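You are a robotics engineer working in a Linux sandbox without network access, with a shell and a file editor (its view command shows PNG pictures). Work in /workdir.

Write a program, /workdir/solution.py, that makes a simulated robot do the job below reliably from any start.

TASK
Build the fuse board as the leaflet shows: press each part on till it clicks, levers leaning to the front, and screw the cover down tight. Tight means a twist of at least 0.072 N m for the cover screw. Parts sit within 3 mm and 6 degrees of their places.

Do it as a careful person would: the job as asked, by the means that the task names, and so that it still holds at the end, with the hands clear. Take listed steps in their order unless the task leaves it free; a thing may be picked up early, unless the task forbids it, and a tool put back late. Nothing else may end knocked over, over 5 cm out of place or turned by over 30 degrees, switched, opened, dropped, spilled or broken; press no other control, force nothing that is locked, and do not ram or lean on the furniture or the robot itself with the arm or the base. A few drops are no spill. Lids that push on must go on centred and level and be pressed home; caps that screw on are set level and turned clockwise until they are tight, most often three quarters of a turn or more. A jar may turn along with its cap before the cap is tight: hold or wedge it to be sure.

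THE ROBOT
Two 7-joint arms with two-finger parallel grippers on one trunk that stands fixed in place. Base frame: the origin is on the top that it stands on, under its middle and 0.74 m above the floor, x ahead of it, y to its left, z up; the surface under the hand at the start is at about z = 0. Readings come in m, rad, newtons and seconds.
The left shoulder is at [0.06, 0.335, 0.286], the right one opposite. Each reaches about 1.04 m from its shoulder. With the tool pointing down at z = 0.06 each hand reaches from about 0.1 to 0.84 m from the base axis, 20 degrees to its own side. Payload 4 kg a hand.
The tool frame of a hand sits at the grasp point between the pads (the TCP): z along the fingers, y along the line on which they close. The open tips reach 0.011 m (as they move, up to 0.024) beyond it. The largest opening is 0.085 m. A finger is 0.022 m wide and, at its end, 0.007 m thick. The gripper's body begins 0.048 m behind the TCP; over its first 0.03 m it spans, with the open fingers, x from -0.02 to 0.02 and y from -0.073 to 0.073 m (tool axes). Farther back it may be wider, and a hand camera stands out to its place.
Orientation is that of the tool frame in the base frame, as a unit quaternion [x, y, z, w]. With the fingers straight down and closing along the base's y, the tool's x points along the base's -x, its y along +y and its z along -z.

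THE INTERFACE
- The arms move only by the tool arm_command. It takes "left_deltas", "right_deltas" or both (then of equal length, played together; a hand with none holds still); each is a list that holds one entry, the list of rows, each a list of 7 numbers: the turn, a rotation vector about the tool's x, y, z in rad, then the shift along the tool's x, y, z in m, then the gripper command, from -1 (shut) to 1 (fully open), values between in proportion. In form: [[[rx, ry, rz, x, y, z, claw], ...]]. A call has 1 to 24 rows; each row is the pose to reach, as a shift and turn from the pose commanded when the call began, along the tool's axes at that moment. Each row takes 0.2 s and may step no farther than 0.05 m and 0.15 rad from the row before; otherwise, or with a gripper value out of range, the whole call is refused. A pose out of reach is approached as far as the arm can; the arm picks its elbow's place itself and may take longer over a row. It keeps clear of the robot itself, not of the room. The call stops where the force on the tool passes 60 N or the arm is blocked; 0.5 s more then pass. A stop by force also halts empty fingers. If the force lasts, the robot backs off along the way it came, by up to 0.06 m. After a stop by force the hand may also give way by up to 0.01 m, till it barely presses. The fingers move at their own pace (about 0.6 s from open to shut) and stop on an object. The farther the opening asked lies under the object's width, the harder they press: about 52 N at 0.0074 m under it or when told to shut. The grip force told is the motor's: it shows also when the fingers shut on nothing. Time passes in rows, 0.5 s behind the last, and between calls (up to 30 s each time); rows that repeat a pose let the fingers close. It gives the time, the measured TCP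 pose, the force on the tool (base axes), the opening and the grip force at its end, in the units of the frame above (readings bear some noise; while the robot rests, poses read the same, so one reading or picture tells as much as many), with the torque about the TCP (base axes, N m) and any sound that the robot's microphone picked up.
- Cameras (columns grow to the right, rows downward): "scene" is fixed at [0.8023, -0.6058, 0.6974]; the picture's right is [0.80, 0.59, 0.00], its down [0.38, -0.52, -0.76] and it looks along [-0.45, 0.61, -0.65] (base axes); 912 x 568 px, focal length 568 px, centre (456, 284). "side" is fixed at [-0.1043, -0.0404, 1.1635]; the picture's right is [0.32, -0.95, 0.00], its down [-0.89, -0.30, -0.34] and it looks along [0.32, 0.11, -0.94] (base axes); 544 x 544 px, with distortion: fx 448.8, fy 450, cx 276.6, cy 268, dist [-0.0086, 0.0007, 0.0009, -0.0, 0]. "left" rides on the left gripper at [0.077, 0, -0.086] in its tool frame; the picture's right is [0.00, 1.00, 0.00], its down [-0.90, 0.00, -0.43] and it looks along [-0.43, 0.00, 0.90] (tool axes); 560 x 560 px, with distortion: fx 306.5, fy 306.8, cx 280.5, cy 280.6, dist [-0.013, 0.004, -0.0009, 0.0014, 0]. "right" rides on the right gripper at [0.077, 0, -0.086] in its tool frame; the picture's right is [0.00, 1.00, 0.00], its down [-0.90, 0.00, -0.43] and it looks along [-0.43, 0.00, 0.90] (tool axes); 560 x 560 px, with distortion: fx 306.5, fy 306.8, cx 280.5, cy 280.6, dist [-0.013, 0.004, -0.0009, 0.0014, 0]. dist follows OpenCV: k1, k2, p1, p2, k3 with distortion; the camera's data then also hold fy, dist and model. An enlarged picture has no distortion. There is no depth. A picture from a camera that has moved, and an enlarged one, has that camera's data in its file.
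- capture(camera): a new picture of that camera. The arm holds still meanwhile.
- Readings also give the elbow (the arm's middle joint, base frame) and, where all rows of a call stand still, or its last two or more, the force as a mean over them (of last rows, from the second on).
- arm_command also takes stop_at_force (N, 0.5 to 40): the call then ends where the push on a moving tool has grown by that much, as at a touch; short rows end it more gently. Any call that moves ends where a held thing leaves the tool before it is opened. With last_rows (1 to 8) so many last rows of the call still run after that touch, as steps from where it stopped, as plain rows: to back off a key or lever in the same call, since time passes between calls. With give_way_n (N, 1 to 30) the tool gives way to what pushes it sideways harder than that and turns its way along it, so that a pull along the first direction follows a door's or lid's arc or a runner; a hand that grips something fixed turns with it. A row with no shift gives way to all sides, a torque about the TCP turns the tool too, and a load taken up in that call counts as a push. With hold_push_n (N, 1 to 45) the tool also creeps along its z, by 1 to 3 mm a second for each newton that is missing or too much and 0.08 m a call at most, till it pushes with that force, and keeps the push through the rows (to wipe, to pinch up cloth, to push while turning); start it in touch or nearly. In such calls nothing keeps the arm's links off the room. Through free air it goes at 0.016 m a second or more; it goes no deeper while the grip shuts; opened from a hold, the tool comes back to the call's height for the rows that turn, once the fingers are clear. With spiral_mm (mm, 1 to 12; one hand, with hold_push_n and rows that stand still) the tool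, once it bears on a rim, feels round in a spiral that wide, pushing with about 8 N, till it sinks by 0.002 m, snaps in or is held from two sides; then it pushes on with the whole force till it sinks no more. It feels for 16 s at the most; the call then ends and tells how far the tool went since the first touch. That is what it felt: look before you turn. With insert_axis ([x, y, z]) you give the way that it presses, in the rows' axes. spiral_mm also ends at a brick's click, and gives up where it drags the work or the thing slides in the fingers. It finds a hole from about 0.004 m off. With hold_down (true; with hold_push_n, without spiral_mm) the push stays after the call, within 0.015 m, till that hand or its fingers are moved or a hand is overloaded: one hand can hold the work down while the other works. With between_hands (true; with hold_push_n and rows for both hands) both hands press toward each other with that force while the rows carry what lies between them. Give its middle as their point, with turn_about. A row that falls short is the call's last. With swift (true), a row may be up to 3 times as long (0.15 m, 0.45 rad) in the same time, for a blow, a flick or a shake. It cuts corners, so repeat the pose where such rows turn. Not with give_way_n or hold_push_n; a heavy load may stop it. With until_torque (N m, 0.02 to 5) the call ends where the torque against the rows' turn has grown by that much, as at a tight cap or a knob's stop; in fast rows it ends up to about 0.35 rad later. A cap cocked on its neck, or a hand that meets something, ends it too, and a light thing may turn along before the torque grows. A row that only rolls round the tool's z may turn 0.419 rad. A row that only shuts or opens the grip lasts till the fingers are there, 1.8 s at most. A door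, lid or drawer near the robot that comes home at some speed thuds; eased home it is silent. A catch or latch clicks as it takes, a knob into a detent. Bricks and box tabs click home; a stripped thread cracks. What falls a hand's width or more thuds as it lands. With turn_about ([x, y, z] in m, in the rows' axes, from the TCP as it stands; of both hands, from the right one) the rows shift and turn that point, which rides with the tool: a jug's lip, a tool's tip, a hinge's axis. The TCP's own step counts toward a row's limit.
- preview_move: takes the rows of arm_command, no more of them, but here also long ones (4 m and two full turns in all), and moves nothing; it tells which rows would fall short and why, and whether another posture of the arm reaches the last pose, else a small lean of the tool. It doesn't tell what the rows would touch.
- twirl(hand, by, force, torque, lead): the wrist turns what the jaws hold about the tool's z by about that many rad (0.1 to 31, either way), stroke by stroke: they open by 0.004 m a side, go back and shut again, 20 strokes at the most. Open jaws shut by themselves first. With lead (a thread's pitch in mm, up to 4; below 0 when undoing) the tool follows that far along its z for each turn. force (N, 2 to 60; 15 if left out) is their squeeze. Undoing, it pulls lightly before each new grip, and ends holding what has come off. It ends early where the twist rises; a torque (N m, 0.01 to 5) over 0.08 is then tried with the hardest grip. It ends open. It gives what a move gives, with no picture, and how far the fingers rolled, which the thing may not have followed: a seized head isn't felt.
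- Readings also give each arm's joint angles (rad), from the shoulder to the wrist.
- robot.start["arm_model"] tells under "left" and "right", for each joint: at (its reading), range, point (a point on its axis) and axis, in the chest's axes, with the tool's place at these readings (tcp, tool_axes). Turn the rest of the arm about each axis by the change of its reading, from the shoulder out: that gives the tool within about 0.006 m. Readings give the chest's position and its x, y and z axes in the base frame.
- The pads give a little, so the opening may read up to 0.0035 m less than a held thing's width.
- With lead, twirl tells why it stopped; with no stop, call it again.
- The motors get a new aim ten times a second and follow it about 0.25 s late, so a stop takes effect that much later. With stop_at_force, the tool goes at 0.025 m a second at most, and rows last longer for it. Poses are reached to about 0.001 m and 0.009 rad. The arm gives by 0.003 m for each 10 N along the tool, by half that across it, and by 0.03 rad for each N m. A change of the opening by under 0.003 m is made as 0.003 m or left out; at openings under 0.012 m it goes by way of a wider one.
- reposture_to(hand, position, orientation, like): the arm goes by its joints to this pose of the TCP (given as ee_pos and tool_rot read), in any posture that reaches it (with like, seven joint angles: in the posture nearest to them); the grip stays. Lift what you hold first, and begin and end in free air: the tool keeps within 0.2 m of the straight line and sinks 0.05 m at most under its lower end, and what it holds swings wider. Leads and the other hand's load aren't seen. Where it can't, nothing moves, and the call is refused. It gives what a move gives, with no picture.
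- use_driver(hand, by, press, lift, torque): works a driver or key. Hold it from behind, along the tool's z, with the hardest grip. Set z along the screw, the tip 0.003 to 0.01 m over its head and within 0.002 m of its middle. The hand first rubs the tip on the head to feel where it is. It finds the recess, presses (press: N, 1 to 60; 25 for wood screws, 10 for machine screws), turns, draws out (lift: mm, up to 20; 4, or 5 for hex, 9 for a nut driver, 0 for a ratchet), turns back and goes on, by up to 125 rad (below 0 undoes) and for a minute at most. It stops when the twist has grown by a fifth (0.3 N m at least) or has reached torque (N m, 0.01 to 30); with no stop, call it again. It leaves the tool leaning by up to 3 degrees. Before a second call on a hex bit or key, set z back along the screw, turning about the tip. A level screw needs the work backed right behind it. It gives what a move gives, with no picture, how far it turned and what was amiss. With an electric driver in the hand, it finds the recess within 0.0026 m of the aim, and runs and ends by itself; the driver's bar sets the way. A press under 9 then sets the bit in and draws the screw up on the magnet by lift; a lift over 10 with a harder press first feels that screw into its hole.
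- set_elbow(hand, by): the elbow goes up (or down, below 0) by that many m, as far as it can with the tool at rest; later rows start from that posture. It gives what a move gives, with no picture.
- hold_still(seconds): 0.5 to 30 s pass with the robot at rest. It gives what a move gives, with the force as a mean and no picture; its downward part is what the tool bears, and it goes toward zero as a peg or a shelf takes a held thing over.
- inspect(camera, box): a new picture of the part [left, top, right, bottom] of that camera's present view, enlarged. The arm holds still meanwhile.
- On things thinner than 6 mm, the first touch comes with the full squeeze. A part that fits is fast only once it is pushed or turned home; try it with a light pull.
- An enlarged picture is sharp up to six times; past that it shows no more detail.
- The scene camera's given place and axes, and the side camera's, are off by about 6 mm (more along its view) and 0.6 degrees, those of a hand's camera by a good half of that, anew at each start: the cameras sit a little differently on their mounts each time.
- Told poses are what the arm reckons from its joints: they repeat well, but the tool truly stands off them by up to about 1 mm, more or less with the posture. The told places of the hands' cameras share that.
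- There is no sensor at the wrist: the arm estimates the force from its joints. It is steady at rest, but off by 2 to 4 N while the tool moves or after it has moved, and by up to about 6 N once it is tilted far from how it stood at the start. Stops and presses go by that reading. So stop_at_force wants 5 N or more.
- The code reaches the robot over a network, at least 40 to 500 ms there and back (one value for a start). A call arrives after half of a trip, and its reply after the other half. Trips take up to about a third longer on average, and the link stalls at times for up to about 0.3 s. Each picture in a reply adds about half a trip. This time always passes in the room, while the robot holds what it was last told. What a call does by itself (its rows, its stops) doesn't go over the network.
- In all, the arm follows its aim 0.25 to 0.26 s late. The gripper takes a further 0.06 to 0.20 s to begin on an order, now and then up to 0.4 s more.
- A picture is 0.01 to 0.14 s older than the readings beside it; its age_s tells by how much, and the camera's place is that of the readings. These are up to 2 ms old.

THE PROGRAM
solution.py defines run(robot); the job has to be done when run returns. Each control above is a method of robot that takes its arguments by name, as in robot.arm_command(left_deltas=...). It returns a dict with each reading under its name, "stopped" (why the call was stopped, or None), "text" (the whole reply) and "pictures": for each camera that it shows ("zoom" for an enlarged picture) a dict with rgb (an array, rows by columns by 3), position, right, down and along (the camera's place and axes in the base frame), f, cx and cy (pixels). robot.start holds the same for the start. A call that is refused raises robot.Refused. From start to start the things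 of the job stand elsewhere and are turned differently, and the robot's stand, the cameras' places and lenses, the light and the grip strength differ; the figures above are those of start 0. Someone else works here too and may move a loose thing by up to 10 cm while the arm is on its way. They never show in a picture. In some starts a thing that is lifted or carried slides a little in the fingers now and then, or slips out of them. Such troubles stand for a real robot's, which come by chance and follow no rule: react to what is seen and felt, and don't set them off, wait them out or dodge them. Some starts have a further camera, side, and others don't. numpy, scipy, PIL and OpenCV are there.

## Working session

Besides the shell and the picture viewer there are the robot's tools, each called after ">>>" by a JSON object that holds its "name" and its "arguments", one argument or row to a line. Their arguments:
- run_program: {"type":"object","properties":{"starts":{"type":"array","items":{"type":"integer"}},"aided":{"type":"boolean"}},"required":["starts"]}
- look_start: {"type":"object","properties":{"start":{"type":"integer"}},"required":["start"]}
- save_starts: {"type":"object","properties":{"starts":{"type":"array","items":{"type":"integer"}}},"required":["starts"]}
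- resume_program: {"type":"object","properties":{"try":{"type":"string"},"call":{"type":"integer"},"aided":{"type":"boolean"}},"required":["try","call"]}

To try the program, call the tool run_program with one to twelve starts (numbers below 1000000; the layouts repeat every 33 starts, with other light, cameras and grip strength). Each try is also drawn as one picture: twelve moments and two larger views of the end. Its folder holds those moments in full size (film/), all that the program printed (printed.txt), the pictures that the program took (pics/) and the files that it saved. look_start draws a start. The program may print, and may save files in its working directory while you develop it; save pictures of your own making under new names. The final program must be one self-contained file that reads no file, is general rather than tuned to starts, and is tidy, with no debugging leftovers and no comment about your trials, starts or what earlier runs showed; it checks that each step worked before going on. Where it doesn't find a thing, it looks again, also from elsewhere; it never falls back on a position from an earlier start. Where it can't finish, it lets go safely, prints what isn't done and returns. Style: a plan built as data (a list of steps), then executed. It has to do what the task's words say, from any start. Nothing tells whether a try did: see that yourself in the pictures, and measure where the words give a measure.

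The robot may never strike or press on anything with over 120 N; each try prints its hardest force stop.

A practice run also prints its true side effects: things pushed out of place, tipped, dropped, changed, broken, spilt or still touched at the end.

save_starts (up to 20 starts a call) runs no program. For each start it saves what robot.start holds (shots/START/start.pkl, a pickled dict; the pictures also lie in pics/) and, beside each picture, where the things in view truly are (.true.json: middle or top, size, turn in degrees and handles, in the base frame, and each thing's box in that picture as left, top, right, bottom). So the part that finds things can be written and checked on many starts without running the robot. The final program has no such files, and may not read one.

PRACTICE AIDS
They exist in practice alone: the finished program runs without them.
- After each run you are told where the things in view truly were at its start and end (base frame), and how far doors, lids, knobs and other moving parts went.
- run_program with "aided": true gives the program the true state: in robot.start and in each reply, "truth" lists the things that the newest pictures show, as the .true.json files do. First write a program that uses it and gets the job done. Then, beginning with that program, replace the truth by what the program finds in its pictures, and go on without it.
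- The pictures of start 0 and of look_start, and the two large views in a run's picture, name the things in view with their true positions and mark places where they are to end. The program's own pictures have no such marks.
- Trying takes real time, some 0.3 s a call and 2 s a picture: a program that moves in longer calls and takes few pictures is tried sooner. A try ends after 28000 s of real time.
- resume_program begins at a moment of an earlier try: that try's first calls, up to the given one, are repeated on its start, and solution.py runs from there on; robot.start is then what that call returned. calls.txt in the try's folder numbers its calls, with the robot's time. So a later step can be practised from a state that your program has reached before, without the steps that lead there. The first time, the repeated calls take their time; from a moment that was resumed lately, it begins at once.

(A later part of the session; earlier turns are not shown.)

View /workdir/tmp/a.png

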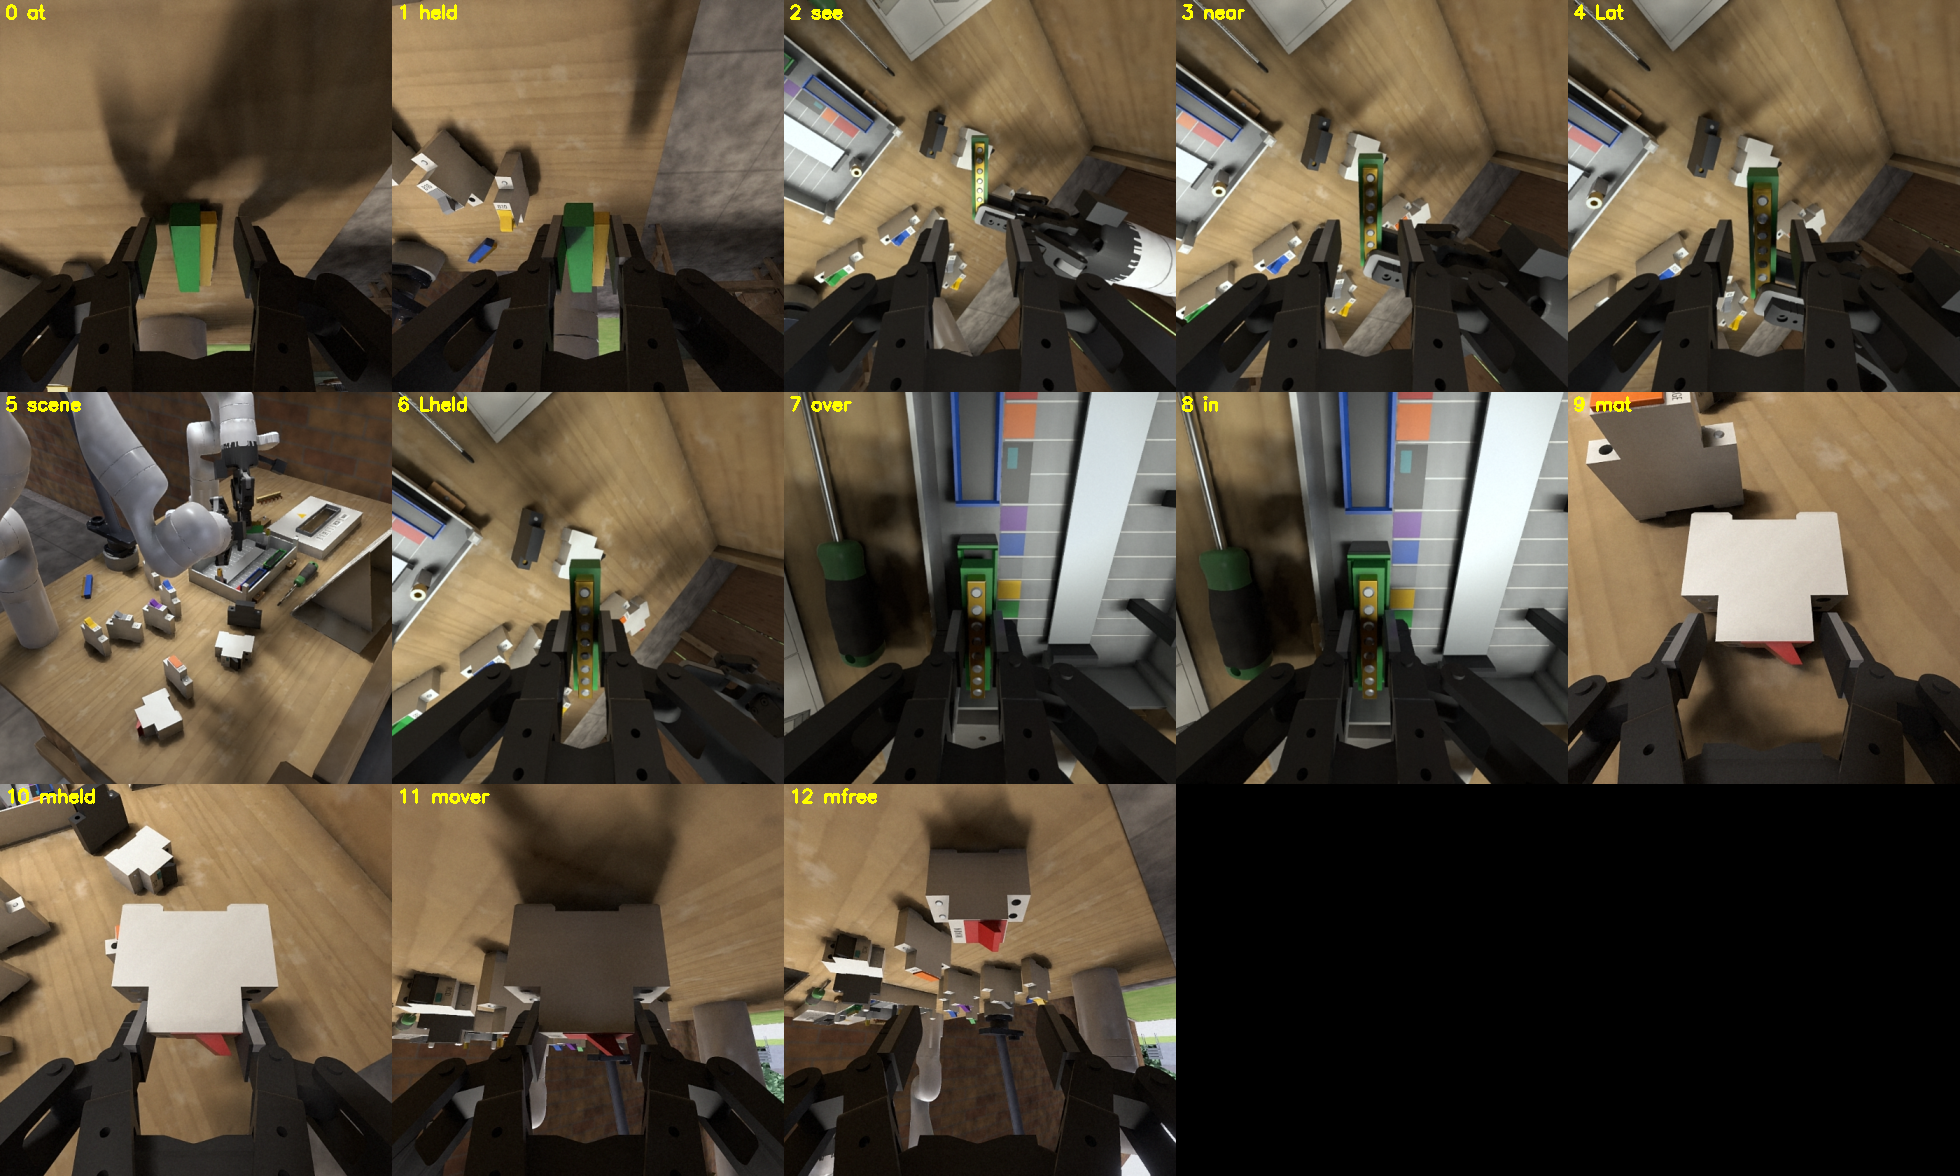

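```bash
cd /workdir; ls -la . src tools tmp | head -120
```

```text
.:
total 60
drwxr-xr-x  9 agent agent  4096 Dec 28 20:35 .
drwxr-xr-x 22 root  root   4096 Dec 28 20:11 ..
drwxr-xr-x  2 agent agent  4096 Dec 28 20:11 pics
drwxr-xr-x 16 agent agent  4096 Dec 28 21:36 runs
drwxr-xr-x 42 agent agent  4096 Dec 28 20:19 shots
-rw-r--r--  1 agent agent 19275 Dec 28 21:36 solution.py
drwxr-xr-x  2 agent agent  4096 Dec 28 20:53 src
drwxr-xr-x  3 agent agent  4096 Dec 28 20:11 start0
drwxr-xr-x  2 agent agent  4096 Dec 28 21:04 tmp
drwxr-xr-x  2 agent agent  4096 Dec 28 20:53 tools

src:
total 24
drwxr-xr-x 2 agent agent 4096 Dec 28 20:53 .
drwxr-xr-x 9 agent agent 4096 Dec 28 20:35 ..
-rw-r--r-- 1 agent agent 5996 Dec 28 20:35 a_geometry.py
-rw-r--r-- 1 agent agent 5497 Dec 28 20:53 b_chain.py

tmp:
total 4948
drwxr-xr-x 2 agent agent    4096 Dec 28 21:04 .
drwxr-xr-x 9 agent agent    4096 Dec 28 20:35 ..
-rw-r--r-- 1 agent agent    2046 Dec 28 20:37 Pbox.pkl
-rw-r--r-- 1 agent agent 2885059 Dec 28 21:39 a.png
-rw-r--r-- 1 agent agent 2125623 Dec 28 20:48 b.png
-rw-r--r-- 1 agent agent     293 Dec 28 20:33 cal.pkl
-rw-r--r-- 1 agent agent    1082 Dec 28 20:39 e1.py
-rw-r--r-- 1 agent agent    2334 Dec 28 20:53 e2.py
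-rw-r--r-- 1 agent agent    3115 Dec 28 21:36 e3.py
-rw-r--r-- 1 agent agent    1490 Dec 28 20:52 k1.py
-rw-r--r-- 1 agent agent     805 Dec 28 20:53 k2.py
-rw-r--r-- 1 agent agent    2544 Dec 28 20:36 mbox.py
-rw-r--r-- 1 agent agent    2526 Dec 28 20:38 mcov.py
-rw-r--r-- 1 agent agent    2577 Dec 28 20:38 mmod.py
-rw-r--r-- 1 agent agent     746 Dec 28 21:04 v.py

tools:
total 44
drwxr-xr-x 2 agent agent 4096 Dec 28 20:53 .
drwxr-xr-x 9 agent agent 4096 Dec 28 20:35 ..
-rwxr-xr-x 1 agent agent  110 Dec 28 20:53 exp.sh
-rw-r--r-- 1 agent agent 4072 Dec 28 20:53 explib.py
-rw-r--r-- 1 agent agent  595 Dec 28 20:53 explib2.py
-rwxr-xr-x 1 agent agent   48 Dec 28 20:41 last.sh
-rw-r--r-- 1 agent agent 4326 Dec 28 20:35 meas.py
-rw-r--r-- 1 agent agent  796 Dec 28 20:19 mont.py
-rw-r--r-- 1 agent agent 2241 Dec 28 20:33 sfm.py
-rw-r--r-- 1 agent agent  401 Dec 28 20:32 showlog.py
```

```bash
cd /workdir; cat src/a_geometry.py; cat src/b_chain.py
```

```text
import itertools
import math
from dataclasses import dataclass

import cv2
import numpy as np
from scipy.spatial import ConvexHull
from scipy.spatial.transform import Rotation

MM = 0.001
DEG = math.pi / 180
X, Y, Z = np.eye(3)


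# ---------------------------------------------------------------- poses (4 x 4 matrices)

def unit(v):
    v = np.asarray(v, float)
    return v / (np.linalg.norm(v, axis=-1, keepdims=True) + 1e-12)


def pose(position=(0, 0, 0), rotation=None):
    T = np.eye(4)
    T[:3, 3] = position
    if rotation is not None:
        T[:3, :3] = rotation
    return T


def shift(x=0.0, y=0.0, z=0.0):
    return pose((x, y, z))


def turn(rotvec):
    return pose(rotation=cv2.Rodrigues(np.asarray(rotvec, float))[0])


def inv(T):
    return pose(-T[:3, :3].T @ T[:3, 3], T[:3, :3].T)


def apply(T, points):
    return np.asarray(points) @ T[:3, :3].T + T[:3, 3]


def rotvec(T):
    return Rotation.from_matrix(T[:3, :3]).as_rotvec()


def nudge(T, step):
    """T shifted by step[:3] and turned by step[3:], along its own axes."""
    return T @ pose(step[:3]) @ turn(step[3:])


def gap(A, B):
    """The distance and the angle between two poses."""
    D = inv(A) @ B
    return np.linalg.norm(D[:3, 3]), np.linalg.norm(rotvec(D))


def between(A, B, share):
    return pose(A[:3, 3] + share * (B[:3, 3] - A[:3, 3]), (A @ turn(share * rotvec(inv(A) @ B)))[:3, :3])


def yaw_of(T):
    return math.atan2(T[1, 0], T[0, 0])


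def grid(*axes):
    return np.stack(np.meshgrid(*axes, indexing="ij"), -1).reshape(-1, len(axes))


# ---------------------------------------------------------------- shapes made of convex solids

def block(colour, xs, ys, zs):
    return colour, grid(xs, ys, zs) * MM


def hull(colour, *solids):
    return colour, np.vstack([points for _, points in solids])


def prism(colour, xs, profile):
    return colour, np.array([(x, y, z) for x in xs for y, z in profile]) * MM


def rod(colour, x, y, radius, zs, sides=16):
    angles = np.arange(sides) * 2 * math.pi / sides
    return colour, np.array([(x + radius * math.cos(a), y + radius * math.sin(a), z) for z in zs for a in angles]) * MM


def both(half, middle=0.0):
    return middle - half, middle + half


class Shape:
    """A rigid thing as coloured convex solids: it can be hit with rays and sampled along its edges."""

    def __init__(self, solids):
        self.solids = solids
        self.vertices = np.vstack([points for _, points in solids])
        planes, owners, edges, base = [], [], [], 0
        for index, (_, points) in enumerate(solids):
            shell = ConvexHull(points)
            _, first, face = np.unique(np.round(shell.equations, 5) + 0.0, axis=0, return_index=True, return_inverse=True)
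            planes.append(shell.equations[first])
            owners += [index] * len(first)
            for a, (corners, neighbours) in enumerate(zip(shell.simplices, shell.neighbors)):
                edges += [np.delete(corners, k) + base for k, b in enumerate(neighbours) if face[a] < face[b]]
            base += len(points)
        self.planes, self.edges = np.vstack(planes), np.array(edges)
        self.owner = np.array(owners)
        self.starts = np.searchsorted(self.owner, np.arange(len(solids)))
        self.colours = np.array([solids[i][0] for i in owners] + ["none"])
        self.low, self.high = self.vertices.min(0), self.vertices.max(0)
        self.middle = (self.low + self.high) / 2
        self.radius = np.linalg.norm(self.vertices - self.middle, axis=1).max()

    def cast(self, eye, targets):
        """First hits of the rays from eye through targets: depth (1 at the target) and face (-1 for a miss)."""
        rate = ((targets - eye) @ self.planes[:, :3].T).astype(np.float32)
        rate[np.abs(rate) < 1e-9] = 1e-9
        t = -(self.planes[:, :3] @ eye + self.planes[:, 3]).astype(np.float32) / rate
        entries = np.where(rate < 0, t, -np.inf)
        enter = np.maximum.reduceat(entries, self.starts, axis=1)
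        leave = np.minimum.reduceat(np.where(rate > 0, t, np.inf), self.starts, axis=1)
        enter[(enter > leave) | (enter < 0)] = np.inf
        solid, depth = enter.argmin(1), enter.min(1)
        face = np.where(self.owner == solid[:, None], entries, -np.inf).argmax(1)
        return depth, np.where(np.isfinite(depth), face, -1)

    def edge_samples(self, spacing):
        """Points along all edges: the edge's index and the share of its length."""
        ends = self.vertices[self.edges]
        length = np.linalg.norm(ends[:, 1] - ends[:, 0], axis=1)
        count = np.where(length < 0.8 * MM, 0, np.ceil(length / spacing)).astype(int)
        edge = np.repeat(np.arange(len(count)), count)
        return edge, (np.arange(len(edge)) - np.repeat(np.cumsum(count) - count, count) + 0.5) / count[edge]

    def outline(self, eye, spacing, others=()):
        """The edge points that show from eye, their directions, and the faces seen to either side of them."""
        edge, share = self.edge_samples(spacing)
        a, b = self.vertices[self.edges[edge]].transpose(1, 0, 2)
        points, along = a + share[:, None] * (b - a), unit(b - a)
        reach = np.linalg.norm(points - eye, axis=1)
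        aside = unit(np.cross(points - eye, along)) * 0.1 * MM
        (near, one), (far, two) = self.cast(eye, points + aside), self.cast(eye, points - aside)
        first = np.minimum(near, far)
        seen = np.isfinite(first) & ((1 - first) * reach < 1.0 * MM) & ((first - 1) * reach < 1.0 * MM)
        bend = np.einsum("ij,ij->i", self.planes[one, :3], self.planes[two, :3])
        step = np.abs(np.minimum(near, 9) - np.minimum(far, 9)) * reach > 3 * MM
        seen &= step | (bend < 0.8) | (self.colours[one] != self.colours[two])
        for shape, T in others:
            if seen.any():
                seen[seen] = shape.cast(apply(T, eye), apply(T, points[seen]))[0] > 1 - 1.5 * MM / reach[seen]
        return points[seen], along[seen], one[seen], two[seen], edge[seen], share[seen]


# ---------------------------------------------------------------- kinematics of one arm

SWIVELS = np.array([0, 20, -20, 40, -40, 60, -60, 80, -80]) * DEG
LIMIT_MARGIN = 0.06


def spin(axis, angles):
    """Rotation matrices about one axis, for an array of angles."""
    K = np.cross(np.eye(3), axis)
    angles = np.asarray(angles)[..., None, None]
    return np.eye(3) + np.sin(angles) * K + (1 - np.cos(angles)) * K @ K


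def wrap(angles):
    return (angles + math.pi) % (2 * math.pi) - math.pi


def ball_joint(R):
    """The angles about z, y and z that make up R."""
    return np.stack([np.arctan2(R[..., 1, 2], R[..., 0, 2]), np.arccos(np.clip(R[..., 2, 2], -1, 1)),
                     np.arctan2(R[..., 2, 1], -R[..., 2, 0])], -1)


class Chain:
    """The joints of an arm, re-based on the upright posture in which all of them read zero."""

    def __init__(self, model, chest):
        self.limits = np.array(model["range"])
        self.points, self.axes = apply(chest, model["point"]), unit(model["axis"]) @ chest[:3, :3].T
        self.tip = chest @ pose(model["tcp"], Rotation.from_matrix(np.array(model["tool_axes"]).T).as_matrix())
        upright = self.links(-np.array(model["at"]))
        self.points = np.array([apply(T, p) for T, p in zip(upright, self.points)])
        self.axes = np.array([T[:3, :3] @ a for T, a in zip(upright, self.axes)])
        self.tip = upright[6] @ self.tip
        self.signs = np.sign(self.axes[np.arange(7), [2, 1, 2, 1, 2, 1, 2]])
        self.shoulder = np.array([*self.points[0, :2], self.points[1, 2]])
        self.upper, self.fore, self.hand = np.diff([*self.points[[1, 3, 5], 2], self.tip[2, 3]])

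    def links(self, q):
        """How each link is displaced from the upright posture."""
        T = np.tile(np.eye(4), (*q.shape, 1, 1))
        for i, (point, axis) in enumerate(zip(self.points, self.axes)):
            R = spin(axis, q[..., i])
            T[..., i, :3, :3], T[..., i, :3, 3] = R, point - R @ point
            if i:
                T[..., i, :, :] = T[..., i - 1, :, :] @ T[..., i, :, :]
        return T

    def tool(self, q):
        return self.links(q)[..., 6, :, :] @ self.tip

    def step(self, q, goal):
        """The least joint motion that takes the tool to a nearby goal."""
        links = self.links(q)
        T = links[..., 6, :, :] @ self.tip
        axes = np.einsum("...ijk,ik->...ij", links[..., :3, :3], self.axes)
        points = np.einsum("...ijk,ik->...ij", links[..., :3, :3], self.points) + links[..., :3, 3]
        J = np.concatenate([np.cross(axes, T[..., None, :3, 3] - points), axes], -1)
        error = np.concatenate([goal[..., :3, 3] - T[..., :3, 3],
                                np.cross(T[..., :3, :3], goal[..., :3, :3], axis=-2).sum(-1) / 2], -1)
        return q + (J @ np.linalg.solve(np.swapaxes(J, -1, -2) @ J + 1e-5 * np.eye(6), error[..., None]))[..., 0]

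    def room(self, q):
        """How far the joint nearest to its end is from it."""
        return np.minimum(q - self.limits[:, 0], self.limits[:, 1] - q).min(-1)

    def follow(self, q, poses):
        """The postures that the arm takes along a dense list of poses, or None where it can't follow."""
        postures = []
        for T in poses:
            ahead = self.step(self.step(q, T), T)
            if np.abs(ahead - q).max() > 0.45 or self.room(ahead) < min(LIMIT_MARGIN, self.room(q) - 1e-3):
                return None
            postures.append(q := ahead)
        postures = np.array(postures)
        return postures if np.abs(self.tool(postures) - poses).max() < 2e-3 else None

    def postures(self, goals):
        """For each goal, postures with the elbow swung to several sides, and how awkward each one is."""
        R = goals[:, None, :3, :3] @ self.tip[:3, :3].T
        reach = goals[:, None, :3, 3] - self.hand * goals[:, None, :3, 2] - self.shoulder
        length = np.linalg.norm(reach, axis=-1, keepdims=True)
        ahead = reach / length
        side = unit(np.cross(Z, ahead))
        out = np.cos(SWIVELS)[:, None] * np.cross(ahead, side) + np.sin(SWIVELS)[:, None] * side
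        rise = np.clip((self.upper ** 2 + length ** 2 - self.fore ** 2) / (2 * self.upper * length), -1, 1)
        upper = rise * ahead + np.sqrt(1 - rise ** 2) * out
        hinge = np.cross(out, ahead)
        frame = np.stack([np.cross(hinge, upper), hinge, upper], -1)
        bend = np.arccos(np.clip((length ** 2 - self.upper ** 2 - self.fore ** 2) / (2 * self.upper * self.fore), -1, 1))
        wrist = np.swapaxes(frame @ spin(Y, bend[..., 0]), -1, -2) @ R
        q = np.concatenate([ball_joint(frame), np.broadcast_to(bend, (*frame.shape[:2], 1)), ball_joint(wrist)], -1)
        for joint in (1, 5):
            flipped = q.copy()
            flipped[..., joint] *= -1
            flipped[..., [joint - 1, joint + 1]] += math.pi
            q = np.concatenate([q, flipped], 1)
        q = wrap(q * self.signs)
        cost = np.tile(0.5 * SWIVELS ** 2, 4) + self.strain(q)
        return q, np.where((self.room(q) > 2 * LIMIT_MARGIN) & (bend[..., 0] > 0.3), cost, np.inf)

    def strain(self, q):
        """A cost for joints near their ends and for a twisted upper arm or forearm."""
        room = np.minimum(q - self.limits[:, 0], self.limits[:, 1] - q)
        return 4 * (np.clip(0.5 - room, 0, None) ** 2).sum(-1) + 0.12 * (q[..., [2, 4]] ** 2).sum(-1)

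    def settle(self, q, goal):
        for _ in range(4):
            q = self.step(q, goal)
        return q
```

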